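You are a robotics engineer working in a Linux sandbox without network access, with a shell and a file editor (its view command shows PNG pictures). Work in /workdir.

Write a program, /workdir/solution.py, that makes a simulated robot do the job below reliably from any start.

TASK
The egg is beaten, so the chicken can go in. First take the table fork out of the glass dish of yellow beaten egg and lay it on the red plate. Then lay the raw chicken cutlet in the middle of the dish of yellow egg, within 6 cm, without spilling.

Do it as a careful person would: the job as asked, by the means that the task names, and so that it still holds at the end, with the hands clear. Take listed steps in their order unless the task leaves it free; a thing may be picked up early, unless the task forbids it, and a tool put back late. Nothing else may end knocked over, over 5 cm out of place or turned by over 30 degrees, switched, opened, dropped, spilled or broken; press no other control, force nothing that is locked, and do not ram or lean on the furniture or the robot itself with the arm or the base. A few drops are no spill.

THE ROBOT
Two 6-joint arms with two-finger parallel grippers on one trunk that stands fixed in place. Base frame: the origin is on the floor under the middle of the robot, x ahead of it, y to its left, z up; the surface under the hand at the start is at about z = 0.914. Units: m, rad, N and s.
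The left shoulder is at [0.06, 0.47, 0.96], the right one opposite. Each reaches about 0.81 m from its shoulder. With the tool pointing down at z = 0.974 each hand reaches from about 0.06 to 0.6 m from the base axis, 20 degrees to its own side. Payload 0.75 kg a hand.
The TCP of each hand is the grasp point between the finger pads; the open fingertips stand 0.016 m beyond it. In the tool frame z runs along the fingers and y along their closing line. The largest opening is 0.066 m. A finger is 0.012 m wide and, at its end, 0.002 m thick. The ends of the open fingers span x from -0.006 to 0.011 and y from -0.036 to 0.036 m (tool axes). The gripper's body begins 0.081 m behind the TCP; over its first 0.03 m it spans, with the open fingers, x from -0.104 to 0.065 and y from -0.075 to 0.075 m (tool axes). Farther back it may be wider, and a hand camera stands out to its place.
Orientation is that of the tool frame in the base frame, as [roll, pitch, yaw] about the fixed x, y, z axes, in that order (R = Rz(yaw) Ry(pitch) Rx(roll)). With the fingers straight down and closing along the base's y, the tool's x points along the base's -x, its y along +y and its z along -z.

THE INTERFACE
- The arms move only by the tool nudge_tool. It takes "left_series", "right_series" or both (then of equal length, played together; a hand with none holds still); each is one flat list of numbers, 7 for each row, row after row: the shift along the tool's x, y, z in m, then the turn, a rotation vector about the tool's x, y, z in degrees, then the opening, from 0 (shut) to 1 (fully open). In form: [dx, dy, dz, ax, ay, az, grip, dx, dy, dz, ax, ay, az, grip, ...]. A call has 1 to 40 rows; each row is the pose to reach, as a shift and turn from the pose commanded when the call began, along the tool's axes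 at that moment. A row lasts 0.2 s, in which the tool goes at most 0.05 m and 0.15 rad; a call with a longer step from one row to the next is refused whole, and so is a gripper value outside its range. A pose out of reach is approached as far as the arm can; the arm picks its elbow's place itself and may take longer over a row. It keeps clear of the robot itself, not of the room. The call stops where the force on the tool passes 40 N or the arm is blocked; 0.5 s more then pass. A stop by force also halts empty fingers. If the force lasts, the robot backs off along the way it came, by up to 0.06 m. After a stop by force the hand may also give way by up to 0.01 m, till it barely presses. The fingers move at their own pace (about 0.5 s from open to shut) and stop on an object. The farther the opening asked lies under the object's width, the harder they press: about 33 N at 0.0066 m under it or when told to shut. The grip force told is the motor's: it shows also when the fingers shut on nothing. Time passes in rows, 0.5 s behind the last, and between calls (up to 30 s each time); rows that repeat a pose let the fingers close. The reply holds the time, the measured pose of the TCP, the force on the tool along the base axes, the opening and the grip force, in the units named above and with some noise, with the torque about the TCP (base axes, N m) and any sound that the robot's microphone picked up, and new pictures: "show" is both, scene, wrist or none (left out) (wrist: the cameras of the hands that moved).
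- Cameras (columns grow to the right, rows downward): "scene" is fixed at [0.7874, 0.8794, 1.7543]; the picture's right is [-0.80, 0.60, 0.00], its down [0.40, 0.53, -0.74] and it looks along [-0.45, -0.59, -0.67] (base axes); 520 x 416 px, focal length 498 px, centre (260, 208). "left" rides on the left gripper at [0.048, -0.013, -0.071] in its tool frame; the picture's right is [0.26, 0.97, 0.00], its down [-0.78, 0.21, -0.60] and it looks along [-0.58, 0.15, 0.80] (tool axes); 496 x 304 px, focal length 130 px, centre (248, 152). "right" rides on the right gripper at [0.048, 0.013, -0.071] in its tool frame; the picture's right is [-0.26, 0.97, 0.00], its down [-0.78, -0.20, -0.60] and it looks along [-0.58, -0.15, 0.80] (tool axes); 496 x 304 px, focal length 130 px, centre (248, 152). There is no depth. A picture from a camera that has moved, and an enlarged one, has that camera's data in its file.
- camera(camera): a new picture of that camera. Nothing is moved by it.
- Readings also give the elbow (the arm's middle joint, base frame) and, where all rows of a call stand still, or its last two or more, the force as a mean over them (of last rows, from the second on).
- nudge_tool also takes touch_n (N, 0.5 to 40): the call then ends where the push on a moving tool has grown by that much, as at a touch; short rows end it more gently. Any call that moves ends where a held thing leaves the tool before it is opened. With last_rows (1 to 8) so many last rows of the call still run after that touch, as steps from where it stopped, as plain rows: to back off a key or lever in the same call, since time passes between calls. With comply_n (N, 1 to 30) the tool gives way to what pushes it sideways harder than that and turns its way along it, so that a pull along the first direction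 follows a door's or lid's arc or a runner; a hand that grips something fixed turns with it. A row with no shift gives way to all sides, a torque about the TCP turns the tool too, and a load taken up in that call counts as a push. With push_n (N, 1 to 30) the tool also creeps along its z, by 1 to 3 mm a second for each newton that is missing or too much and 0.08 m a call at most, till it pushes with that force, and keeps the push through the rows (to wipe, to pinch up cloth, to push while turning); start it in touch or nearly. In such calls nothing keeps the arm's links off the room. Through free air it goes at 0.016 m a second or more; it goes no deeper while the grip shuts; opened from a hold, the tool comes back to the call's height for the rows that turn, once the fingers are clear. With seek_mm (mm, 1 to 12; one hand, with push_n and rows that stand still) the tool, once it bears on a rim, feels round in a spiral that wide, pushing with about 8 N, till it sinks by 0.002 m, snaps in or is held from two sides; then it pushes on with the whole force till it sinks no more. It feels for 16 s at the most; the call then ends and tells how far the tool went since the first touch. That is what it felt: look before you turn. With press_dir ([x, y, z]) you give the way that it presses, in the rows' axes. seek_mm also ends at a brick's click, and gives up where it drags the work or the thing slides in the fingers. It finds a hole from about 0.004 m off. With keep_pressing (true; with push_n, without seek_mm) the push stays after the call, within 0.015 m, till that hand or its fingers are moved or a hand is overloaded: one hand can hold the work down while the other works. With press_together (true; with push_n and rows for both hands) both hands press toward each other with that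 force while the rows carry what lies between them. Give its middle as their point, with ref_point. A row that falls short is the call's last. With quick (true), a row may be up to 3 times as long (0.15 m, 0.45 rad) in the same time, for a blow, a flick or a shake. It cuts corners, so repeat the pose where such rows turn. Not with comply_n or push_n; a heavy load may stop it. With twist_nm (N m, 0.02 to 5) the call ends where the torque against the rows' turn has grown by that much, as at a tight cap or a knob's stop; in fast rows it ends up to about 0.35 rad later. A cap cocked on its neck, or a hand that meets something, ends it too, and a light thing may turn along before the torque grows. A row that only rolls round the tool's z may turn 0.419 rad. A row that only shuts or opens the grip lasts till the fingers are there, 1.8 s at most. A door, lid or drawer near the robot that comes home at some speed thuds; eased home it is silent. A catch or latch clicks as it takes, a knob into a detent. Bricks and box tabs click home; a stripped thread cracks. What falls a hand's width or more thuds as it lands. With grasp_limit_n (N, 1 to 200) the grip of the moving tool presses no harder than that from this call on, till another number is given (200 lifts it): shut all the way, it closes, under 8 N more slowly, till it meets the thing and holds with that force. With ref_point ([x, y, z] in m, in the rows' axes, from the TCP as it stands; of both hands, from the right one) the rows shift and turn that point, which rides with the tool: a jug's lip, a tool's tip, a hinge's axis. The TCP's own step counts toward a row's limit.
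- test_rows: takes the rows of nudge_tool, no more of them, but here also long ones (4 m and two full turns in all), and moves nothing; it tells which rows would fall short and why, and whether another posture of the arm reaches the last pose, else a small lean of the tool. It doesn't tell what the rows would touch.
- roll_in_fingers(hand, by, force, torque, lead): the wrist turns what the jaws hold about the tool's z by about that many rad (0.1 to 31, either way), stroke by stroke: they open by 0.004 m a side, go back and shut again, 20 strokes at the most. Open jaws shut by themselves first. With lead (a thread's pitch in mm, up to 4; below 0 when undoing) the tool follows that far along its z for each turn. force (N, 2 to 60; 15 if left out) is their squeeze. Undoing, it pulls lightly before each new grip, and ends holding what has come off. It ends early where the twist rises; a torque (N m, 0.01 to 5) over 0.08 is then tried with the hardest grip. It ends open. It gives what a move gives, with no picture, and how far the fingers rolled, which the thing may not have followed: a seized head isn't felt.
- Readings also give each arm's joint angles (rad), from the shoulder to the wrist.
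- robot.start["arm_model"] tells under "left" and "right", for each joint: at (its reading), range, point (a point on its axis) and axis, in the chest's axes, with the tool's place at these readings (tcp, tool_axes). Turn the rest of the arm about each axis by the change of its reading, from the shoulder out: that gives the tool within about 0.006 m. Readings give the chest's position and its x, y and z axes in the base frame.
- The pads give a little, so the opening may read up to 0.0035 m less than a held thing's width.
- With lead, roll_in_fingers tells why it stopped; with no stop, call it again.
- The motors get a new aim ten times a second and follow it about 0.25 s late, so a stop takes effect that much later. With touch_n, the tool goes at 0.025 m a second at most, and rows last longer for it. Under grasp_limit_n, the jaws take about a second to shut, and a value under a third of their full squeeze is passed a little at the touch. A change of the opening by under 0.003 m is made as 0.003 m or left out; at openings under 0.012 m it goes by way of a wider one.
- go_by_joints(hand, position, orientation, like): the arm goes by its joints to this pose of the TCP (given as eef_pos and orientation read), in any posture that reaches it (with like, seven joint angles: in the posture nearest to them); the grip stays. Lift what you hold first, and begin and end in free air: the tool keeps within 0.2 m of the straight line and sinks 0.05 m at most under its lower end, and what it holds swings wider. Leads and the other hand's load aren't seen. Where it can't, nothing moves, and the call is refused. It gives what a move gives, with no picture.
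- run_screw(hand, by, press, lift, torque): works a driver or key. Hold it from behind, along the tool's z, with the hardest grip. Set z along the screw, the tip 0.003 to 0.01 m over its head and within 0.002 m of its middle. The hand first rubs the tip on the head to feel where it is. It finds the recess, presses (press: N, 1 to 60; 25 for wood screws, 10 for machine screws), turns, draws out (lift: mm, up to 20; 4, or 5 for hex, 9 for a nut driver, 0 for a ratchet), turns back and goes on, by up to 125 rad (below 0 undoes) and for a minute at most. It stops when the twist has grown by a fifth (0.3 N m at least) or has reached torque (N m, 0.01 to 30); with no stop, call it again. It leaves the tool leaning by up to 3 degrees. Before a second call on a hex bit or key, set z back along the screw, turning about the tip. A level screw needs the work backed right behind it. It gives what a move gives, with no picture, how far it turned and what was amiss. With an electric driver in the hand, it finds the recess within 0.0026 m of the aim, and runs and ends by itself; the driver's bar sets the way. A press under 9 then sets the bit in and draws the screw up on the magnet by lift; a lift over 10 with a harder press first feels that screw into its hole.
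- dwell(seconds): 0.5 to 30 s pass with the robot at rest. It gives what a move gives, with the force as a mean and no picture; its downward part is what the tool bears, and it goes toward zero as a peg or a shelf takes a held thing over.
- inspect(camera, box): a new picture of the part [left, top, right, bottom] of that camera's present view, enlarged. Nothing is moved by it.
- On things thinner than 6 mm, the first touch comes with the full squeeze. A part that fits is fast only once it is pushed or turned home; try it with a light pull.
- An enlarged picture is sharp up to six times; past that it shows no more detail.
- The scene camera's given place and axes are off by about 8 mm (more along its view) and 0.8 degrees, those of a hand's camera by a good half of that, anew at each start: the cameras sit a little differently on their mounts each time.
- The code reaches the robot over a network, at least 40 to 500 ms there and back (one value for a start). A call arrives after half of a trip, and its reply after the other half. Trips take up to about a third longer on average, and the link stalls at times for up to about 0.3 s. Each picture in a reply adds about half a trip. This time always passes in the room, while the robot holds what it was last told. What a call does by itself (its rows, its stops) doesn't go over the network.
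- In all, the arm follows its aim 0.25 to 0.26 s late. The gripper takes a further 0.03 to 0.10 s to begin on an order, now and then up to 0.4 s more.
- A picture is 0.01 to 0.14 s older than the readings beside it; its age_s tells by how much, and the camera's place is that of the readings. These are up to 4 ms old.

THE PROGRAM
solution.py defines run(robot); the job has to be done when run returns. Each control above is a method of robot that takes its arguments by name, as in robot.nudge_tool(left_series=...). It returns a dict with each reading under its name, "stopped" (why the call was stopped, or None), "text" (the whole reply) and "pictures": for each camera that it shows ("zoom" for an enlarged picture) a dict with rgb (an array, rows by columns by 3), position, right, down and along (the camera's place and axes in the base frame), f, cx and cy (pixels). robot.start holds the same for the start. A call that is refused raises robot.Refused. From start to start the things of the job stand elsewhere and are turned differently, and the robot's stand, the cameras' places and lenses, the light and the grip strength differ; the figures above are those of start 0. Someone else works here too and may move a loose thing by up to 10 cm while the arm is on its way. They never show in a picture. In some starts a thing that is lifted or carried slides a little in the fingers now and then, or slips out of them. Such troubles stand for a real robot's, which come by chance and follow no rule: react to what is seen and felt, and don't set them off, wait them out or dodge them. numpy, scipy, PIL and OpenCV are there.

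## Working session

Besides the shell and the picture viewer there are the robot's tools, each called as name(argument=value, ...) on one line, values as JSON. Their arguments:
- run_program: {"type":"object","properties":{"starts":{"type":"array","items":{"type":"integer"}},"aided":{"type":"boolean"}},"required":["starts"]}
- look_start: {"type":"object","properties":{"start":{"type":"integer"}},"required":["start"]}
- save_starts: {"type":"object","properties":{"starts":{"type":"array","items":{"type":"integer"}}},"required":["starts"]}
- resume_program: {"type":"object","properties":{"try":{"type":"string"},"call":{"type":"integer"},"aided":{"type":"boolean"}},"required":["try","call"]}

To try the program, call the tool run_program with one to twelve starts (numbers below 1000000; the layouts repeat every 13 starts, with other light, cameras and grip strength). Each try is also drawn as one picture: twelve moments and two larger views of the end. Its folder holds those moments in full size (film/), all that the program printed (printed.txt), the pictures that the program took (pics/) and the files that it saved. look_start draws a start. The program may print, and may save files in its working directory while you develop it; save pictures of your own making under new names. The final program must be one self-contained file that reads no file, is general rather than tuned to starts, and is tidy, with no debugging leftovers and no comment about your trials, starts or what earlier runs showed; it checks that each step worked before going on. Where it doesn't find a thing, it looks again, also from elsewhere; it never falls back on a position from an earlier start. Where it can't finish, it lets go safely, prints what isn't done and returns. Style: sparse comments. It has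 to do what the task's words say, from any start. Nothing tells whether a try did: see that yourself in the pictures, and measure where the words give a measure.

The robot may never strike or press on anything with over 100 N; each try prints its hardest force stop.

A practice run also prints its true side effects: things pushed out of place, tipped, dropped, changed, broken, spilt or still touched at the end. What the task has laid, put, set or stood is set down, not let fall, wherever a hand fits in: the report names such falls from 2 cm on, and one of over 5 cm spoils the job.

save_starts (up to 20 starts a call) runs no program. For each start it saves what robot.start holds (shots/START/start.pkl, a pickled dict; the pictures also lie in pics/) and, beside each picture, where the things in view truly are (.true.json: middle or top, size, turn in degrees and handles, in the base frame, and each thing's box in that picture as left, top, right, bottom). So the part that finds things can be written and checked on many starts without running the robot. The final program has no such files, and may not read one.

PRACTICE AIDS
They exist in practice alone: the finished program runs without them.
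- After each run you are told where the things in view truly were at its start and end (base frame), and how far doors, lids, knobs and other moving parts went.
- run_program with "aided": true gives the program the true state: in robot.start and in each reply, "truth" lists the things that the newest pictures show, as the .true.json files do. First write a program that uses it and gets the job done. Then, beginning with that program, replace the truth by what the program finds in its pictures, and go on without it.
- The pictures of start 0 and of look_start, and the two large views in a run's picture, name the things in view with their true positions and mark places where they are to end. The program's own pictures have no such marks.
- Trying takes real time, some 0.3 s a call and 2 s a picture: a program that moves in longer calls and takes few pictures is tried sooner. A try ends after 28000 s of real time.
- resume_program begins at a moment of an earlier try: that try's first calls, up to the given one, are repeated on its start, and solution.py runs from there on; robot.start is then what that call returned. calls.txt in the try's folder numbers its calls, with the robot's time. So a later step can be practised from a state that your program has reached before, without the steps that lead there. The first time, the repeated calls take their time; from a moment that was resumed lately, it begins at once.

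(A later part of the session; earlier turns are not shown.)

```bash
cd /workdir; ls; ls dev; cat dev/build.sh; cat dev/p1_base.py; cat dev/p2_vision.py
```

```text
dev
dev_old
pics
runs
shots
solution.py
start0
view
build.sh
exp1.py
exp2.py
fr.py
hooks.py
lib.py
p1_base.py
p2_vision.py
p3_arm.py
p4_plan.py
p5_job.py
show.py
u.py
#!/bin/bash
cd /workdir
if [ "$1" = final ]; then cat dev/p1_base.py dev/p2_vision.py dev/p3_arm.py dev/p4_plan.py dev/p5_job.py | grep -v ' #D$' > solution.py
else cat dev/p1_base.py dev/p2_vision.py dev/p3_arm.py dev/p4_plan.py ${2:-dev/p5_job.py} dev/hooks.py > solution.py; fi
python3 -c "import ast;ast.parse(open('solution.py').read())"; wc -l solution.py
"""Lays the fork from the egg dish on the red plate, then lays the cutlet in the middle of the egg."""
import contextlib
import itertools
import math
from functools import cached_property

import cv2
import numpy as np
from scipy.optimize import least_squares
from scipy.spatial.transform import Rotation

TOP = 0.914
UP = np.array([0.0, 0.0, 1.0])
WORK_AREA = np.array([[0.2, -0.42], [0.72, 0.58]])
FRONT_EDGE = 0.325
BACK_ROW, BACK_ROW_TOP = 0.655, 0.975
BOTTLE_GAP, BOTTLE_TOP = 0.22, 1.125

# Round things: the circle that is seen (radius, height, the slant of view at which the side below it shows)
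# and the upper surface by radius.
EGG = (0.1055, 0.9275, 0.45)
PLATE = (0.09, 0.942, 1.3)
DISH_SHAPE = ([0, 0.095, 0.116, 0.138, 0.1385], [0.919, 0.919, 0.965, 0.965, TOP])
PLATE_SHAPE = ([0, 0.052, 0.062, 0.09, 0.0905], [0.9205, 0.9205, 0.933, 0.943, TOP])
DISH_TOP = 0.966

# The fork, x from the handle to the tines and z out of its back: x, half width, z.
FORK = np.array([[-0.101, 0.004, -0.005], [-0.097, 0.008, -0.005], [0.010, 0.0032, -0.003],
                 [0.035, 0.0035, 0.002], [0.053, 0.0108, 0.007], [0.066, 0.0122, 0.007],
                 [0.080, 0.0118, 0.003], [0.100, 0.0108, -0.005]])

FINGER_TIP = 0.016
FULL_OPENING = 0.066
FORK_OPENING = 0.036
FORK_MATCH = 0.5
CUTLET_FORCE = 6
PARK_HEIGHT = 1.17


class Trouble(Exception):
    """A step did not work out; the job looks again and retries."""


def turn(vector):
    return Rotation.from_rotvec(vector).as_matrix()


def angle_between(a, b):
    return Rotation.from_matrix(a @ b.T).magnitude()


def wrap(angle):
    return (angle + math.pi) % (2 * math.pi) - math.pi


def bearing(vector):
    return math.atan2(vector[1], vector[0])


def level(angle):
    return np.array([math.cos(angle), math.sin(angle), 0.0])


def at(point, z):
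    return np.array([point[0], point[1], z])


def apart(a, b):
    return math.hypot(a[0] - b[0], a[1] - b[1])


def facing(yaw, lean=0.0):
    """Tool axes with the fingers down and leaning toward yaw; the hand camera looks that way too."""
    return turn(yaw * UP) @ turn([0, math.pi - lean, 0])


def ring(centre, radius, z, count=120):
    a = np.linspace(0, 2 * math.pi, count, endpoint=False)
    return np.stack([centre[0] + radius * np.cos(a), centre[1] + radius * np.sin(a), np.full(count, z)], 1)


def blur(image, sigma):
    return cv2.GaussianBlur(image, (0, 0), sigma)


def sample(image, uv, outside=0.0):
    """Bilinear values of an image at pixels of shape (rows, columns, 2)."""
    uv = np.clip(uv, -99, 9999).astype(np.float32)
    return cv2.remap(image, uv, None, cv2.INTER_LINEAR, borderValue=(outside,) * 4)


class View:
    """A picture with its camera; `hidden` marks where the own hand is in the way."""

    def __init__(self, picture):
        self.rgb = np.asarray(picture["rgb"])
        self.place = np.array(picture["position"], float)
        self.axes = np.array([picture["right"], picture["down"], picture["along"]], float).T
        self.f = picture["f"]
        self.middle = np.array([picture["cx"], picture["cy"]]) - 0.5
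        self.hidden = np.zeros(self.rgb.shape[:2], np.float32)
        self.edge_maps = {}

    def project(self, points):
        q = (np.asarray(points) - self.place) @ self.axes
        return q[..., :2] / np.maximum(q[..., 2:], 1e-3) * self.f + self.middle

    def on_plane(self, uv, z):
        q = (np.asarray(uv, float) - self.middle) / self.f
        ray = q @ self.axes[:, :2].T + self.axes[:, 2]
        return self.place + ray * (z - self.place[2]) / np.minimum(ray[..., 2:], -1e-3)

    def pixels_per_metre(self, point):
        return self.f / max((point - self.place) @ self.axes[:, 2], 0.03)

    def sees(self, points):
        uv = self.project(points).reshape(1, -1, 2)
        return sample(self.hidden, uv, 1.0)[0] < 0.5

    @cached_property
    def colours(self):
        """Logarithms of red, green and blue, balanced on the pale counter."""
        log = np.log(blur(self.rgb.astype(np.float32), 0.7) + 12)
        tint = np.stack([log[..., 0] - log[..., 1], log[..., 2] - log[..., 1]], -1)
        pale = (np.abs(tint).max(-1) < 0.3) & (log[..., 1] > 4.5) & (self.rgb.max(-1) < 254)
        if pale.sum() > 200:
            log -= np.median(log[pale] - log[pale][:, 1:2], 0)
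        return log

    @cached_property
    def red(self):
        r, g, b = cv2.split(self.colours)
        return np.clip(r - np.maximum(g, b) - np.maximum(g - b, 0), 0, 0.5) / 0.5

    @cached_property
    def yellow(self):
        r, g, b = cv2.split(self.colours)
        return np.clip(np.minimum(r, g) - b - np.maximum(r - g - 0.2, 0), 0, 0.6) / 0.6

    @cached_property
    def thin_edges(self):
        """Thinned edges as doubled-angle vectors, strong and faint ones weighing alike."""
        image = blur(self.rgb.astype(np.float32), 0.9)
        gx = cv2.Sobel(image, cv2.CV_32F, 1, 0) / 8
        gy = cv2.Sobel(image, cv2.CV_32F, 0, 1) / 8
        a, b = (gx * gx - gy * gy).mean(-1), (2 * gx * gy).mean(-1)
        power = np.hypot(a, b) + 1e-9
        angle = np.arctan2(b, a) / 2
        step = np.stack([np.cos(angle), np.sin(angle)], -1)
        here = np.indices(power.shape)[::-1].transpose(1, 2, 0)
        crest = (power >= sample(power, here + step)) & (power >= sample(power, here - step))
        noise = max(14 * float(np.median(power)), 2.0)
        weight = crest * power / (power ** 2 + noise ** 2)
        return np.stack([a * weight, b * weight], -1).astype(np.float32)

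    def edges(self, sigma):
        sigma = round(max(sigma, 0.8), 1)
        if sigma not in self.edge_maps:
            self.edge_maps[sigma] = blur(self.thin_edges, sigma) * sigma * 2.5
        return self.edge_maps[sigma]

    def from_above(self, image, corner, shape, z, cell, outside=0.0):
        cells = np.indices(shape).transpose(1, 2, 0) * cell + corner
        return sample(image, self.project(np.dstack([cells, np.full(shape, z)])), outside)


def blobs(mask, corner, cell):
    """Outlines in metres of the patches of a map from above."""
    found = cv2.findContours(mask.astype(np.uint8), cv2.RETR_EXTERNAL, cv2.CHAIN_APPROX_NONE)[0]
    return [(c[:, 0, ::-1] * cell + corner).astype(np.float32) for c in found if len(c) > 20]


def spot_disc(view, colour, disc):
    """Rough centre of the disc of that colour, or None."""
    radius, z, _ = disc
    cell, corner = 0.004, WORK_AREA[0] - 0.16
    shape = tuple(((WORK_AREA[1] + 0.16 - corner) / cell).astype(int))
    fill = np.minimum(view.from_above(colour, corner, shape, z, cell) * 1.6, 1)
    reach = np.hypot(*(np.indices((71, 71)) - 35)) * cell
    inner, outer = reach < radius, (reach > radius + 0.004) & (reach < radius + 0.025)
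    match = cv2.filter2D(fill, -1, (inner / inner.sum() - outer / outer.sum()).astype(np.float32))[35:-35, 35:-35]
    if match.max() < 0.4:
        return None
    return (np.array(np.unravel_index(match.argmax(), match.shape)) + 35) * cell + corner


def rim_pixels(view, colour, centre, disc, width):
    """Where the colour ends near the disc's outline: pixels, outward normals and which of them count."""
    radius, z, slant = disc
    rim = ring(centre, radius, z)
    sharp = ((view.place - rim) * (rim - at(centre, z))).sum(1) / radius < slant * (view.place[2] - z)
    radii = radius + np.linspace(-width, width, 61)
    spokes = view.project(np.stack([ring(centre, r, z) for r in radii], 1))
    values, clear = sample(colour, spokes), sample(view.hidden, spokes, 1.0) < 0.5
    span = int(np.clip(0.0025 / width * 30, 2, 12))
    drop = np.zeros_like(values)
    drop[:, span:-span] = (values[:, :-2 * span] - values[:, 2 * span:]) * clear[:, :-2 * span] * clear[:, 2 * span:]
    weights = np.clip(drop - 0.8 * drop.max(1, keepdims=True), 0, None) + 1e-9
    weights *= np.abs(np.arange(61) - drop.argmax(1)[:, None]) <= 2 * span
    pixels = (spokes * weights[..., None]).sum(1) / weights.sum(1)[:, None]
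    along = np.roll(spokes[:, 30], 1, 0) - np.roll(spokes[:, 30], -1, 0)
    normals = along[:, ::-1] * [1, -1] / (np.linalg.norm(along, axis=1)[:, None] + 1e-9)
    return pixels, normals, sharp & (drop.max(1) > 0.25)


def fit_disc(view, colour, centre, disc, pivot, slack):
    """Fits a level circle of known size. Gives its centre and the camera's tilt about the pivot and rise."""
    place, axes = view.place, view.axes

    def shift(x):
        tilt = turn([x[2], x[3], 0])
        view.place, view.axes = pivot + tilt @ (place - pivot) + x[4] * UP, tilt @ axes

    def misfit(x):
        shift(x)
        off = ((view.project(ring(x[:2], *disc[:2])) - pixels) * normals).sum(1)
        return off[good] / view.pixels_per_metre(at(x[:2], disc[1])) / 0.001

    x, close = np.array([centre[0], centre[1], 0, 0, 0]), 0
    for width in (0.035, 0.02, 0.01, 0.006):
        shift(x)
        pixels, normals, good = rim_pixels(view, colour, x[:2], disc, width)
        if good.sum() < 30:
            close = 0
            break
        x = least_squares(lambda y: np.r_[misfit(y), 2 * y[2:] / slack], x, loss="cauchy",
                          f_scale=width / 0.005, x_scale=0.01).x
        close = (np.abs(misfit(x)) < 1.5).sum()
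    view.place, view.axes = place, axes
    return (x[:2], turn([x[2], x[3], 0]), x[4]) if close >= 42 else None


def fork_line(x, side=0.0):
    x = np.asarray(x, float)
    return np.stack([x, side * np.interp(x, FORK[:, 0], FORK[:, 1]), np.interp(x, FORK[:, 0], FORK[:, 2])], -1)


def fork_outline(step):
    """Points on the fork's outline, and points just beside them along it."""
    x = np.r_[np.arange(-0.093, 0.032, step), np.arange(0.038, 0.09, step * 0.6)]
    end = np.array([[-0.101, 0, -0.005], [-0.099, 0.006, -0.005], [-0.099, -0.006, -0.005]])
    beside_end = end + np.array([[0, 1, 0], [0.7, 0.7, 0], [0.7, -0.7, 0]]) * 0.001
    return (np.vstack([fork_line(x, 1), fork_line(x, -1), end]),
            np.vstack([fork_line(x + 0.001, 1), fork_line(x + 0.001, -1), beside_end]))


def fork_axes(poses):
    """A fork pose is x, y, z, yaw, pitch (tines down) and roll."""
    return Rotation.from_euler("ZYX", np.asarray(poses)[..., 3:]).as_matrix()


def on_fork(poses, points):
    return np.asarray(poses)[..., None, :3] + points @ np.swapaxes(fork_axes(poses), -1, -2)


def fork_match(view, poses, tolerance, step=0.005):
    """How well the picture's edges follow the fork's outline at each pose, about 0 to 1."""
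    points, beside = fork_outline(step)
    count = len(points)
    spine = fork_line([-0.09, -0.07, -0.05, -0.03, -0.01, 0.045, 0.055, 0.062])
    uv = view.project(on_fork(poses, np.vstack([points, beside, spine]))).astype(np.float32)
    way = uv[:, count:2 * count] - uv[:, :count]
    tx, ty = way[..., 0], way[..., 1]
    field = sample(view.edges(tolerance * view.pixels_per_metre(poses[:, :3].mean(0))), uv[:, :count])
    fit = -(field[..., 0] * (tx * tx - ty * ty) + field[..., 1] * 2 * tx * ty) / (tx * tx + ty * ty + 1e-9)
    hidden = sample(view.hidden, uv[:, :count], 1.0)
    fit = np.clip(fit, -0.2, 1) * (1 - hidden) + 0.25 * hidden
    coloured = sample(np.maximum(view.red, view.yellow), uv[:, 2 * count:]) > 0.9
    return fit.mean(1) - 0.25 * coloured.mean(1)


def ground(points, dish, plate, margin=0.0):
    """The greatest height of counter, dish or plate within the margin round each point."""
    height = np.full(points.shape[:-1], TOP)
    for centre, shape in ((dish, DISH_SHAPE), (plate, PLATE_SHAPE)):
        reach = np.hypot(points[..., 0] - centre[0], points[..., 1] - centre[1])
        height = np.maximum(height, np.interp(np.clip(shape[0][-2], reach - margin, reach + margin), *shape))
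    return height


def at_rest(poses, dish, plate):
    """The poses with the height and pitch at which the fork lies on what is under it."""
    poses = np.array(poses, float, ndmin=2)
    x = np.linspace(-0.1, 0.1, 26)
    under = fork_line(x)[:, 2] * np.cos(poses[:, 5:]) - 0.0017
    way = np.stack([np.cos(poses[:, 3]), np.sin(poses[:, 3])], -1)[:, None]
    rows, slope = np.arange(len(poses)), np.zeros(len(poses))
    for _ in range(2):
        along = x / np.hypot(1, slope)[:, None]
        need = ground(poses[:, None, :2] + along[..., None] * way, dish, plate) - under
        for _ in range(3):
            excess = need + slope[:, None] * along
            back, front = excess[:, :12].argmax(1), excess[:, 13:].argmax(1) + 13
            slope = (need[rows, back] - need[rows, front]) / (along[rows, front] - along[rows, back])
    poses[:, 2] = need[rows, back] + slope * along[rows, back]
    poses[:, 4] = np.arctan(slope)
    return poses


def climb(starts, spread, score, rounds, tries=60):
    """Random local search from each start; the spread narrows round by round."""
    rng = np.random.default_rng(0)
    best = np.array(starts, float, ndmin=2)
    for k in range(rounds):
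        steps = rng.normal(size=(len(best), tries, best.shape[1])) * spread * 0.75 ** k
        steps *= rng.random(steps.shape) < 0.7
        steps[:, 0] = 0
        trial = best[:, None] + steps
        values = score(trial.reshape(-1, best.shape[1])).reshape(len(best), tries)
        best = trial[np.arange(len(best)), values.argmax(1)]
    return best, values.max(1)


def refine_fork(view, pose, slack):
    """The best matching pose within about `slack` (six numbers) of the given one, and its match."""
    slack = np.asarray(slack, float)
    best = np.tile(pose, (6, 1))
    for tolerance, share in ((0.002, 1.0), (0.0007, 0.4)):
        def score(poses):
            return fork_match(view, poses, tolerance) - 0.012 * (((poses - pose) / slack) ** 2).sum(1)
        best, values = climb(best, slack * share, score, 8, 100)
    best = best[values.argmax()]
    return best, float(fork_match(view, best[None], 0.0007)[0])


def search_fork(view, centre, radius, dish, plate, yaws=np.radians(np.arange(0, 360, 3))):
    """The best resting pose of the fork with its middle within the radius, and its match."""
    along, across = np.meshgrid(np.arange(-radius, radius, 0.014), np.arange(-radius, radius, 0.004))
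    inside = np.hypot(along, across) < radius
    grid = np.stack([along[inside], across[inside]], 1)
    seeds = []
    for yaw in yaws:
        poses = np.zeros((len(grid), 6))
        poses[:, :2], poses[:, 3] = grid @ turn(yaw * UP)[:2, :2].T + centre[:2], yaw
        poses = at_rest(poses, dish, plate)
        values = fork_match(view, poses, 0.0022, 0.014)
        seeds += [(values[k], poses[k]) for k in np.argsort(-values)[:3]]
    seeds = np.array([pose for _, pose in sorted(seeds, key=lambda seed: -seed[0])[:40]])
    seeds = np.vstack([seeds, seeds + [0, 0, 0, 0, 0, math.pi]])
    best, values = climb(seeds, np.array([0.005, 0.005, 0, 0.035, 0, 0]),
                         lambda poses: fork_match(view, at_rest(poses, dish, plate), 0.0014, 0.008), 6, 40)
    slack = [0.004, 0.004, 0.002, 0.03, 0.02, 0.15]
    fits = [refine_fork(view, pose, slack) for pose in at_rest(best[np.argsort(-values)[:4]], dish, plate)]
    return max(fits, key=lambda fit: fit[1])


def finger_outline(opening):
    """Points on the fingertips' silhouettes in the tool frame, points beside them, and the side of the dark."""
    points, beside, sides = [], [], []
    for sign in (-1, 1):
        y = sign * (opening / 2 + 0.001)
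        corners = np.array([[0.0105, y + sign * 0.008, -0.003], [0.006, y + sign * 0.0006, 0.017],
                            [0.006, y, 0.017], [-0.0045, y, 0.017], [-0.0077, y, -0.003]])
        for k in (0, 2, 3):
            share = np.linspace(0.12, 0.88, 7)[:, None]
            points.append(corners[k] + share * (corners[k + 1] - corners[k]))
            beside.append(corners[k] + (share + 0.02) * (corners[k + 1] - corners[k]))
            sides += [sign] * 7
    return np.vstack(points), np.vstack(beside), np.array(sides)


def fit_mount(view, tcp, axes, opening):
    """How far the hand camera sits from its stated place (tool axes), judged by the dark fingertips."""
    points, beside, sides = finger_outline(opening)
    light = blur(np.log(view.rgb.max(-1).astype(np.float32) + 10), 0.8)
    spread = np.array([0.005, 0.004, 0.007])

    def contrast(shifts, gap):
        uv = view.project(tcp + (points - shifts[:, None]) @ axes.T)
        way = view.project(tcp + (beside - shifts[:, None]) @ axes.T) - uv
        out = way[..., ::-1] * [-1, 1] / np.linalg.norm(way, axis=-1, keepdims=True) * sides[:, None] * gap
        return np.clip(sample(light, uv + out) - sample(light, uv - out), -0.2, 0.9).mean(1)

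    best = np.random.default_rng(0).normal(size=(12, 3)) * spread
    for gap, share in ((0.03, 1.0), (0.012, 0.3), (0.004, 0.1)):
        best, values = climb(best, spread * share, lambda shifts: contrast(shifts, gap * view.f), 6)
    best = best[values.argmax()]
    return best, float(contrast(best[None], 0.012 * view.f)[0])


def hand_mask(view, tcp, axes, opening):
    mask = np.zeros(view.rgb.shape[:2], np.uint8)
    sections = [(0.018, -0.005, 0.007, 0.003), (-0.015, -0.010, 0.014, 0.014), (-0.045, -0.016, 0.02, 0.035),
                (-0.06, -0.05, 0.012, 0.06)]
    for sign in (-1, 1):
        for pair in zip(sections, sections[1:]):
            corners = np.array([[x, sign * (opening / 2 + y), z] for z, x0, x1, thick in pair
                                for x in (x0, x1) for y in (0, thick)])
            uv = np.clip(view.project(tcp + corners @ axes.T), -5000, 5000)
            cv2.fillConvexPoly(mask, cv2.convexHull(uv.round().astype(np.int32)), 1)
    size = int(view.f / 60) * 2 + 1
    return cv2.dilate(mask, np.ones((size, size), np.uint8)).astype(np.float32)


def find_cutlet(view, near, radius, dish, plate, z=TOP + 0.006):
    """Outline of the cutlet from above, within the radius of a point, or None."""
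    cell, corner = 0.001, np.asarray(near[:2]) - radius - 0.06
    shape = (int(2 * (radius + 0.06) / cell),) * 2
    r, g, b = cv2.split(view.from_above(view.colours, corner, shape, z, cell))
    hidden = view.from_above(view.hidden, corner, shape, z, cell, 1.0) > 0.5
    points = np.dstack([np.indices(shape).transpose(1, 2, 0) * cell + corner, np.full(shape, z)])

    def covered_by(centre, disc, margin):
        seen = view.on_plane(view.project(points), disc[1])
        return np.hypot(seen[..., 0] - centre[0], seen[..., 1] - centre[1]) < disc[0] + margin

    over_egg = covered_by(dish, EGG, 0.014)
    meat = np.where(over_egg, r - g > 0.07 + 0.4 * np.maximum(g - b, 0), (r - g > 0.12) & (r - b > 0.16))
    meat &= ~hidden & ~covered_by(plate, PLATE, 0.004) & (r > 3.9)
    disc = cv2.getStructuringElement(cv2.MORPH_ELLIPSE, (7, 7))
    meat = cv2.morphologyEx(cv2.morphologyEx(meat.astype(np.uint8), cv2.MORPH_CLOSE, disc), cv2.MORPH_OPEN, disc)
    found = []
    for outline in blobs(meat, corner, cell):
        area, longest = cv2.contourArea(outline), 2 * cv2.minEnclosingCircle(outline)[1]
        if 0.0012 < area < 0.008 and longest < 0.13 and apart(middle_of(outline), near) < radius:
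            found.append((abs(math.log(area / 0.004)) + 0.5 * apart(middle_of(outline), near) / radius, outline))
    return min(found, key=lambda item: item[0])[1].astype(float) if found else None


def middle_of(outline):
    moments = cv2.moments(np.asarray(outline, np.float32) * 1000)
    return np.array([moments["m10"], moments["m01"]]) / moments["m00"] / 1000
```

```bash
cd /workdir; cat dev/p3_arm.py; cat dev/p4_plan.py
```

```text
def split_turn(axes):
    """Tool axes as a yaw and a lean from pointing straight down."""
    off = axes @ facing(0).T
    _, _, z, w = Rotation.from_matrix(off).as_quat()
    yaw = 2 * math.atan2(z, w)
    return yaw, Rotation.from_matrix(turn(-yaw * UP) @ off).as_rotvec()


def between(start, end):
    """Poses from start to end, close enough together for one row each."""
    rotation = Rotation.from_matrix(end[1] @ start[1].T).as_rotvec()
    count = math.ceil(max(np.linalg.norm(end[0] - start[0]) / 0.049, np.linalg.norm(rotation) / 0.148, 0.1))
    return [(start[0] + (end[0] - start[0]) * k / count, turn(rotation * k / count) @ start[1])
            for k in range(1, count + 1)]


def zoom_box(view, points):
    """A box of the view that holds the points, in the picture's proportions."""
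    size = np.array(view.rgb.shape[1::-1], float)
    uv = np.clip(view.project(points), 0, size)
    low, high = uv.min(0), uv.max(0)
    extent = size * np.clip(((high - low) / size).max() + 0.04, 0.18, 1)
    corner = np.clip((low + high - extent) / 2, 0, size - extent)
    return [int(v) for v in np.r_[corner, corner + extent]]


class Arm:
    """One arm. Poses are the readings, corrected by what its camera has shown of their error."""

    REACH = 0.572

    def __init__(self, robot, readings, side):
        self.robot, self.readings, self.side = robot, readings, side
        model = readings["arm_model"][side]
        points = np.array(model["point"])
        self.shoulder = points[1] + readings["chest position"]
        self.upper = np.linalg.norm(points[3] - points[1])
        self.fore = np.linalg.norm(points[5] - points[3])
        self.hand = np.linalg.norm(model["tcp"] - points[5])
        self.grip = 1.0
        self.tilt, self.rise, self.levelled = np.eye(3), 0.0, False
        self.aim = self.read_pose()
        self.lag = np.array([[-0.004, -0.024, -0.012, -0.005, -0.012, -0.005], [0.004, 0.014, 0.008, 0.005, 0.002, 0.005]])
        self.first_view = View(readings["pictures"][side])
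        self.camera_place = self.axes.T @ (self.first_view.place - self.tcp)
        self.camera_axes = self.axes.T @ self.first_view.axes
        self.mount, self.mount_match = fit_mount(self.first_view, self.tcp, self.axes, self.opening)
        self.mount_match = min(self.mount_match, 0.6)

    def read_pose(self):
        angles = self.readings[self.side + "_orientation"]
        return np.array(self.readings[self.side + "_eef_pos"]), Rotation.from_euler("xyz", angles).as_matrix()

    @property
    def tcp(self):
        return self.read_pose()[0] + self.rise * UP

    @property
    def axes(self):
        return self.tilt @ self.read_pose()[1]

    @property
    def pose(self):
        return self.tcp, self.axes

    @property
    def opening(self):
        return self.readings[self.side + "_opening"]

    def links(self, tcp, axes):
        """The wrist's place from the shoulder, the forearm's direction and the elbow's axis."""
        wrist = tcp - self.hand * axes[..., 2] - self.shoulder
        reach = np.linalg.norm(wrist, axis=-1, keepdims=True)
        out = wrist * [1, 1, 0] / np.linalg.norm(wrist[..., :2], axis=-1, keepdims=True)
        drop = np.arccos(np.minimum((reach ** 2 + self.fore ** 2 - self.upper ** 2) / (2 * reach * self.fore), 0.995))
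        slope = np.arcsin(wrist[..., 2:] / reach) - drop
        return wrist, out * np.cos(slope) + UP * np.sin(slope), np.cross(UP, out)

    def posture(self, tcp, axes):
        """Distance of the wrist from the shoulder, forearm roll, wrist bend and wrist roll."""
        wrist, forearm, side = self.links(tcp, axes)
        x, y, z = ((forearm * axes[..., k]).sum(-1) for k in range(3))
        across, below = ((way * axes[..., 2]).sum(-1) for way in (side, np.cross(side, forearm)))
        return np.linalg.norm(wrist, axis=-1), np.arctan2(across, below), np.arccos(z.clip(-1, 1)), np.arctan2(y, -x)

    def jacobian(self, tcp, axes):
        wrist, forearm, side = self.links(tcp, axes)
        bend = np.cross(forearm, axes[:, 2])
        spins = np.array([UP, side, side, forearm, bend / np.linalg.norm(bend), axes[:, 2]])
        places = self.shoulder + np.array([0 * wrist, 0 * wrist, wrist - self.fore * forearm, wrist, wrist, wrist])
        return np.hstack([np.cross(spins, tcp - places), spins]).T

    def joint_steps(self, start, end):
        change = np.r_[end[0] - start[0], Rotation.from_matrix(end[1] @ start[1].T).as_rotvec()]
        return np.linalg.solve(self.jacobian(*start), change)

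    def strain(self, tcp, axes):
        """Zero for an easy pose, about one at a limit of the arm and steeply more past it."""
        reach, forearm, bend, roll = self.posture(tcp, axes)
        shares = np.array([(reach - 0.5) / (self.REACH - 0.5), (0.3 - reach) / 0.08, (abs(forearm) - 0.8) / 0.9,
                           (0.8 - bend) / 0.45, (bend - 1.85) / 0.22, (abs(roll) - 2.4) / 0.45]).clip(0)
        return (shares ** 2 + 100 * (shares - 1).clip(0)).sum(0)

    def route(self, first, last, pace, pivot=np.zeros(3)):
        """Poses that take the pivot (tool axes) straight there, turning the way the wrist allows."""
        (yaw0, lean0), (yaw1, lean1) = split_turn(first[1]), split_turn(last[1])
        start, end = first[0] + first[1] @ pivot, last[0] + last[1] @ pivot
        short, routes = wrap(yaw1 - yaw0), []
        for swing in (short, short - math.copysign(2 * math.pi, short)):
            rotation = abs(swing) + np.linalg.norm(lean1 - lean0)
            travel = np.linalg.norm(end - start) + rotation * np.linalg.norm(pivot)
            count = math.ceil(max(travel / pace, rotation / min(pace * 4, 0.135), 0.1) * 1.25 + 0.4)
            ramp = np.minimum(np.minimum(np.arange(count), np.arange(count)[::-1]) + 1, max(count / 5, 1))
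            share = np.r_[0, np.cumsum(ramp) / ramp.sum()][:, None]
            axes = turn((yaw0 + share * swing) * UP) @ turn(lean0 + share * (lean1 - lean0)) @ facing(0)
            tcps = start + share * (end - start) - axes @ pivot
            routes.append([(self.within_reach(*pose), pose[1]) for pose in zip(tcps[1:], axes[1:])])
            if np.abs(np.diff(self.posture(tcps, axes)[3])).max() < 3:
                return routes[-1]
        return routes[0]

    def within_reach(self, tcp, axes):
        wrist = tcp - self.hand * axes[:, 2] - self.shoulder
        spare = math.sqrt((self.REACH + 0.012) ** 2 - wrist[2] ** 2) - math.hypot(*wrist[:2])
        return tcp + level(bearing(wrist)) * min(spare, 0)

    def send(self, aims, **options):
        tcp, axes = self.aim
        rows = [np.r_[axes.T @ (p - tcp), Rotation.from_matrix(axes.T @ a).as_rotvec(degrees=True), self.grip]
                for p, a in aims]
        series = {self.side + "_series": [float(v) for v in np.ravel(rows)]}
        reply = self.robot.nudge_tool(show="none", **series, **options)
        self.readings.update(reply)
        fell_short = any("out of reach" in key for key in reply)
        self.aim = self.read_pose() if reply["stopped"] or fell_short else aims[-1]
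        if reply["stopped"]:
            raise Trouble(f"the {self.side} arm was stopped: {reply['stopped']}")

    def play(self, poses, **options):
        """Follows the poses, aiming each joint ahead by the lag that friction gives it."""
        start = last = self.read_pose()
        lead = self.joint_steps(last, self.aim)
        aims, run = [self.aim], np.zeros(6)
        for tcp, axes in poses:
            pose = tcp - self.rise * UP, self.tilt.T @ axes
            step = self.joint_steps(last, pose)
            run = np.where(run * step > 0, run + step, step)
            wanted = np.where(run > 0, self.lag[1], self.lag[0])
            lead = np.where(np.abs(run) > 0.002, wanted, lead)
            ahead = self.jacobian(*pose) @ lead
            aims += between(aims[-1], (pose[0] + ahead[:3], turn(ahead[3:]) @ pose[1]))
            last = pose
        for first in range(1, len(aims), 40):
            self.send(aims[first:first + 40], **options)
        found = self.joint_steps(self.read_pose(), self.aim)
        moved = np.abs(run) > np.abs(found - lead) + 0.002
        for way in (0, 1):
            self.lag[way] += 0.7 * moved * ((run > 0) == way) * (np.clip(found, -0.06, 0.06) - self.lag[way])
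        if _VERBOSE: print('   err',((self.tcp-poses[-1][0])*1000).round(1),'run',run.round(3),'found',found.round(3)) #D

    def move(self, tcp, axes=None, pace=0.04, within=0.008, tries=3):
        """Goes straight there, then makes up for what the soft joints have left over."""
        axes = self.axes if axes is None else axes
        tcp = self.within_reach(np.asarray(tcp, float), axes)
        for _ in range(tries):
            if np.linalg.norm(self.tcp - tcp) < within and angle_between(self.axes, axes) < 0.03 + 3 * within:
                break
            self.play(self.route(self.pose, (tcp, axes), pace))

    def set_grip(self, width, force=None, rows=1):
        self.grip = width / FULL_OPENING
        self.send([self.aim] * rows, **({"grasp_limit_n": force} if force else {}))

    def mounted(self, view):
        """Puts the view's camera where it truly is, and gives the tool's pose for it."""
        axes = view.axes @ self.camera_axes.T
        tcp = view.place - axes @ self.camera_place + self.rise * UP
        axes = self.tilt @ axes
        view.place, view.axes = tcp + axes @ (self.camera_place + self.mount), axes @ self.camera_axes
        return tcp, axes

    def look(self, points):
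        """An enlarged view of the points from the hand's camera."""
        whole = self.first_view
        whole.place, whole.axes = self.tcp + self.axes @ self.camera_place, self.axes @ self.camera_axes
        tips = self.tcp + np.array([[x, y, 0.01] for x in (-0.02, 0.02) for y in (-0.05, 0.05)]) @ self.axes.T
        box = zoom_box(whole, np.vstack([points, tips]))
        view = View(self.robot.inspect(camera=self.side, box=box)["pictures"]["zoom"])
        tcp, axes = self.mounted(view)
        if self.mount_match < 0.8 and self.opening > 0.06:
            view.place = view.place - axes @ self.mount
            mount, match = fit_mount(view, tcp, axes, self.opening)
            if match > self.mount_match:
                self.mount, self.mount_match = mount, match
            view.place = view.place + axes @ self.mount
        view.hidden = hand_mask(view, tcp, axes, self.opening)
        view.tcp = tcp
        return view

    def level_on(self, view, colour, centre, disc):
        """Finds the disc in the view and learns from it how the hand truly stands. Gives its centre or None."""
        slack = np.array([0.025, 0.025, 0.004] if self.levelled else [0.06, 0.06, 0.008])
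        fit = fit_disc(view, colour, centre, disc, view.tcp, slack)
        if fit is None:
            return None
        centre, tilt, rise = fit
        if angle_between(tilt @ self.tilt, np.eye(3)) > 0.2 or abs(self.rise + rise) > 0.03:
            return None
        self.tilt, self.rise, self.levelled = tilt @ self.tilt, self.rise + rise, True
        view.place, view.axes = view.tcp + tilt @ (view.place - view.tcp) + rise * UP, tilt @ view.axes
        view.tcp = view.tcp + rise * UP
        return centre


def hand_points(opening):
    """Fingertips and the rest of the hand in the tool frame."""
    def corners(xs, ys, z):
        return [[x, side * y, z] for x in xs for y in ys for side in (-1, 1)]

    rest = corners((-0.012, 0.018), [opening / 2 + 0.016], -0.025) + corners((-0.04, 0.04), [0.04], -0.2)
    for z in (-0.081, -0.12):
        rest += corners((-0.04, 0.01, 0.065), (0.025, 0.075), z) + corners([-0.104], [0.035], z)
    return np.array(corners((-0.005, 0.006), (0.004, opening / 2 + 0.002), FINGER_TIP)), np.array(rest)


def placed(tcp, axes, points):
    return tcp[..., None, :] + points @ np.swapaxes(axes, -1, -2)


class Counter:
    """Where the things were last seen, and what that leaves free."""

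    def __init__(self):
        self.dish = self.plate = self.cutlet = self.fork = None
        self.left_end = WORK_AREA[1, 1]

    def ground(self, points, margin=0.0):
        return ground(points, self.dish, self.plate, margin)

    def at_rest(self, poses):
        return at_rest(poses, self.dish, self.plate)

    def headroom(self, points, margin):
        """Height of the points over everything, with the bottles to the left and the dishes at the back."""
        left = (points[..., 1] - self.left_end) * 10 + TOP
        back = (points[..., 0] - BACK_ROW) * 10 + TOP
        floor = np.maximum(np.minimum(left, BOTTLE_TOP), np.minimum(back, BACK_ROW_TOP))
        return (points[..., 2] - np.maximum(floor, self.ground(points, margin))).min(-1)

    def hand_room(self, tcp, axes, opening):
        """Room under the fingertips, and under the rest of the hand."""
        tips, rest = hand_points(opening)
        return self.headroom(placed(tcp, axes, tips), 0.007), self.headroom(placed(tcp, axes, rest), 0.015) - 0.012

    def is_bare(self, points):
        """Whether all the points lie over bare counter, well inside its front edge."""
        bare = (self.ground(points, 0.025) <= TOP) & (points[..., 0] > FRONT_EDGE) & (points[..., 0] < BACK_ROW - 0.03)
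        if self.cutlet is not None:
            bare &= np.linalg.norm(points[..., :2] - self.cutlet, axis=-1) > 0.07
        return bare.all(-1)


def fork_grasps():
    """Ways to pinch the handle across its width: tool places and axes in the fork's frame, and their costs."""
    places, axes, costs = [], [], []
    for x, lean, flip in itertools.product((-0.08, -0.066, -0.045, -0.02, 0.005, 0.028), range(-45, 50, 5), (0, 1)):
        tool = facing(0, math.radians(lean)) @ turn(flip * math.pi * UP)
        places.append(np.array([x, 0, 0]) - tool[:, 2] * (FINGER_TIP - 0.008))
        axes.append(tool)
        costs.append(0.8 * (lean / 45) ** 2 + 3 * (x + 0.08))
    return np.array(places), np.array(axes), np.array(costs)


def on_handle(poses, places, axes):
    """Tool poses for grasps on forks at the poses; the fingers stay level however the fork is rolled."""
    poses = np.array(poses, ndmin=2)
    upright = fork_axes(poses * [1, 1, 1, 1, 1, 0])[:, None]
    arch = fork_line(places[:, 0] + axes[:, 0, 2] * (FINGER_TIP - 0.008)) * UP
    tcp = on_fork(poses, arch) + (upright @ places[..., None])[..., 0]
    return tcp, upright @ axes


def grasp_costs(counter, arm, tcp, axes, opening):
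    """Cost of each tool pose, and how far it has to be raised for the fingertips to stay free."""
    tips, rest = counter.hand_room(tcp, axes, opening)
    raised = (-tips).clip(0)
    blocked = (-rest - raised).clip(0) + (raised - 0.009).clip(0)
    return arm.strain(tcp, axes) + (raised / 0.006) ** 2 + 5000 * blocked, raised


def resting_places(counter):
    """Fork poses on the plate, and in the dish or on the counter to change the grip; each with a cost."""
    yaws = np.radians(np.arange(0, 360, 10))

    def round_about(centre, back):
        return [[*(centre - back * level(yaw)[:2]), 0, yaw, 0, 0] for yaw in yaws]

    on_plate = round_about(counter.plate, 0.03) + round_about(counter.plate, 0.012)
    in_dish = round_about(counter.dish, 0.092)
    between_arms = np.array([[x, y, 0, yaw, 0, 0] for x in (0.36, 0.44, 0.52, 0.58) for y in (-0.15, -0.07, 0, 0.07)
                             for yaw in yaws[::3]])
    bare = between_arms[counter.is_bare(on_fork(between_arms, fork_line(np.linspace(-0.1, 0.1, 9))))]
    costs = [0] * len(yaws) + [0.3] * len(yaws) + [4] * len(yaws) + [12] * len(bare)
    return counter.at_rest(np.vstack([on_plate, in_dish, bare])), np.array(costs, float)


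class ForkPlan:
    """The cheapest way of the fork to the plate, with one change of grip where a single one can't reach."""

    LIMIT = 30

    def __init__(self, counter, arms):
        self.counter, self.arms = counter, arms
        self.places, self.axes, self.liking = fork_grasps()
        self.poses, extra = resting_places(counter)
        self.costs, self.rolls, _ = self.rate(*on_handle(self.poses, self.places, self.axes))
        self.onward = np.where(extra < 1, extra, math.inf)
        self.onward = np.array([cost if cost < 1 else cost + self.totals(self.costs[:, k], self.rolls[:, k]).min()
                                for k, cost in enumerate(extra)])

    def rate(self, tcp, axes):
        costs, raised = zip(*(grasp_costs(self.counter, arm, tcp, axes, FORK_OPENING) for arm in self.arms))
        return np.array(costs), np.array([arm.posture(tcp, axes)[3] for arm in self.arms]), raised[0]

    def totals(self, costs, rolls):
        """The whole way's cost for each arm and grasp, from what it costs them to take the fork."""
        turning = 0.15 * (self.rolls - rolls[:, None]) ** 2
        return costs + self.liking + (self.costs + self.onward[:, None] + turning).min(1)

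    def pick(self, fork, favourite=None):
        """The arm and the tool pose with which to take the fork."""
        tcp, axes = (part[0] for part in on_handle(fork, self.places, self.axes))
        costs, rolls, raised = self.rate(tcp, axes)
        total = self.totals(costs, rolls)
        if favourite is not None:
            total[favourite] -= 1
        choice = np.unravel_index(total.argmin(), total.shape)
        if total[choice] > self.LIMIT:
            raise Trouble("no hand can take the fork and reach the plate")
        grasp = choice[1]
        self.total = total[choice] #D
        return choice, (tcp[grasp] + raised[grasp] * UP, axes[grasp])

    def lay(self, arm, place, axes):
        """The fork pose and tool pose for laying it down, with the tool at this pose in the fork's frame."""
        upright = fork_axes(self.poses)
        tcp, axes = self.poses[:, :3] + upright @ place, upright @ axes
        costs, raised = grasp_costs(self.counter, arm, tcp, axes, FORK_OPENING)
        best = (costs + self.onward + 0.15 * (arm.posture(tcp, axes)[3] - arm.posture(*arm.pose)[3]) ** 2).argmin()
        return self.poses[best], (tcp[best] + (raised[best] + 0.002) * UP, axes[best])


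def cutlet_grasp(counter, arm, outline):
    """Cost and tool pose of the best pinch through the cutlet's middle, with both fingertips equally low."""
    middle, options = middle_of(outline), []
    for yaw in np.radians(np.arange(0, 360, 5)):
        ahead, across = level(yaw), level(yaw + math.pi / 2)
        along, aside = (outline - middle) @ ahead[:2], (outline - middle) @ across[:2]
        for shift in (-0.005, 0, 0.005):
            chord = aside[np.abs(along - shift) < 0.005]
            spot = at(middle, 0) + ahead * shift + across * (chord.max() + chord.min()) / 2
            spot[2] = counter.ground(spot) + 0.001
            cost = (max(np.ptp(chord) - 0.063, 0) / 0.01) ** 2 + 40 * abs(shift)
            for lean in np.radians(np.arange(0, 50, 5)):
                axes = facing(yaw, lean)
                tcp = spot - axes[:, 2] * FINGER_TIP + 0.005 * math.sin(lean) * UP
                options.append((cost + 2 * lean ** 2, tcp, axes))
    liking, tcp, axes = (np.array(part) for part in zip(*options))
    costs, raised = grasp_costs(counter, arm, tcp, axes, FULL_OPENING)
    total = costs + liking + 0.15 * np.linalg.norm(axes - arm.axes, axis=(1, 2))
    best = total.argmin()
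    return total[best], (tcp[best] + raised[best] * UP, axes[best])


def find_way(counter, arm, goal, pace, load=None):
    """The easiest of a few ways to the goal that keep the hand and its load (tool axes) off everything."""
    start = arm.pose
    pivot = np.zeros(3) if load is None else load.mean(0)
    first, last = (tcp + axes @ pivot for tcp, axes in (start, goal))
    ways = [[goal]]
    for spot, rise in itertools.product((first, (first + last) / 2, last, at(counter.dish - [0.02, 0.09], 0)),
                                        (0, 0.05, 0.12)):
        spot = at(spot, max(first[2], last[2]) + rise)
        stops = [(at(first, spot[2]), start[1]), (spot, start[1]), (spot, goal[1]), (at(last, spot[2]), goal[1])]
        ways.append([(point - axes @ pivot, axes) for point, axes in stops] + [goal])
    best = math.inf, None
    for stops in ways:
        poses = [pose for leg in zip([start] + stops, stops) for pose in arm.route(*leg, pace, pivot)]
        tcp, axes = (np.array(part) for part in zip(*poses))
        tips, rest = counter.hand_room(tcp, axes, arm.opening)
        room = np.minimum(tips - 0.008, rest)
        if load is not None:
            room = np.minimum(room, counter.headroom(placed(tcp, axes, load), 0.015) - 0.008)
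        cost = 0.05 * (1 + 0.3 * arm.strain(tcp, axes)).sum() + 1000 * (-room).clip(0).max()
        best = min(best, (cost, poses), key=lambda option: option[0])
    counter.way = best[0], len(best[1]) #D
    return best[1]
```

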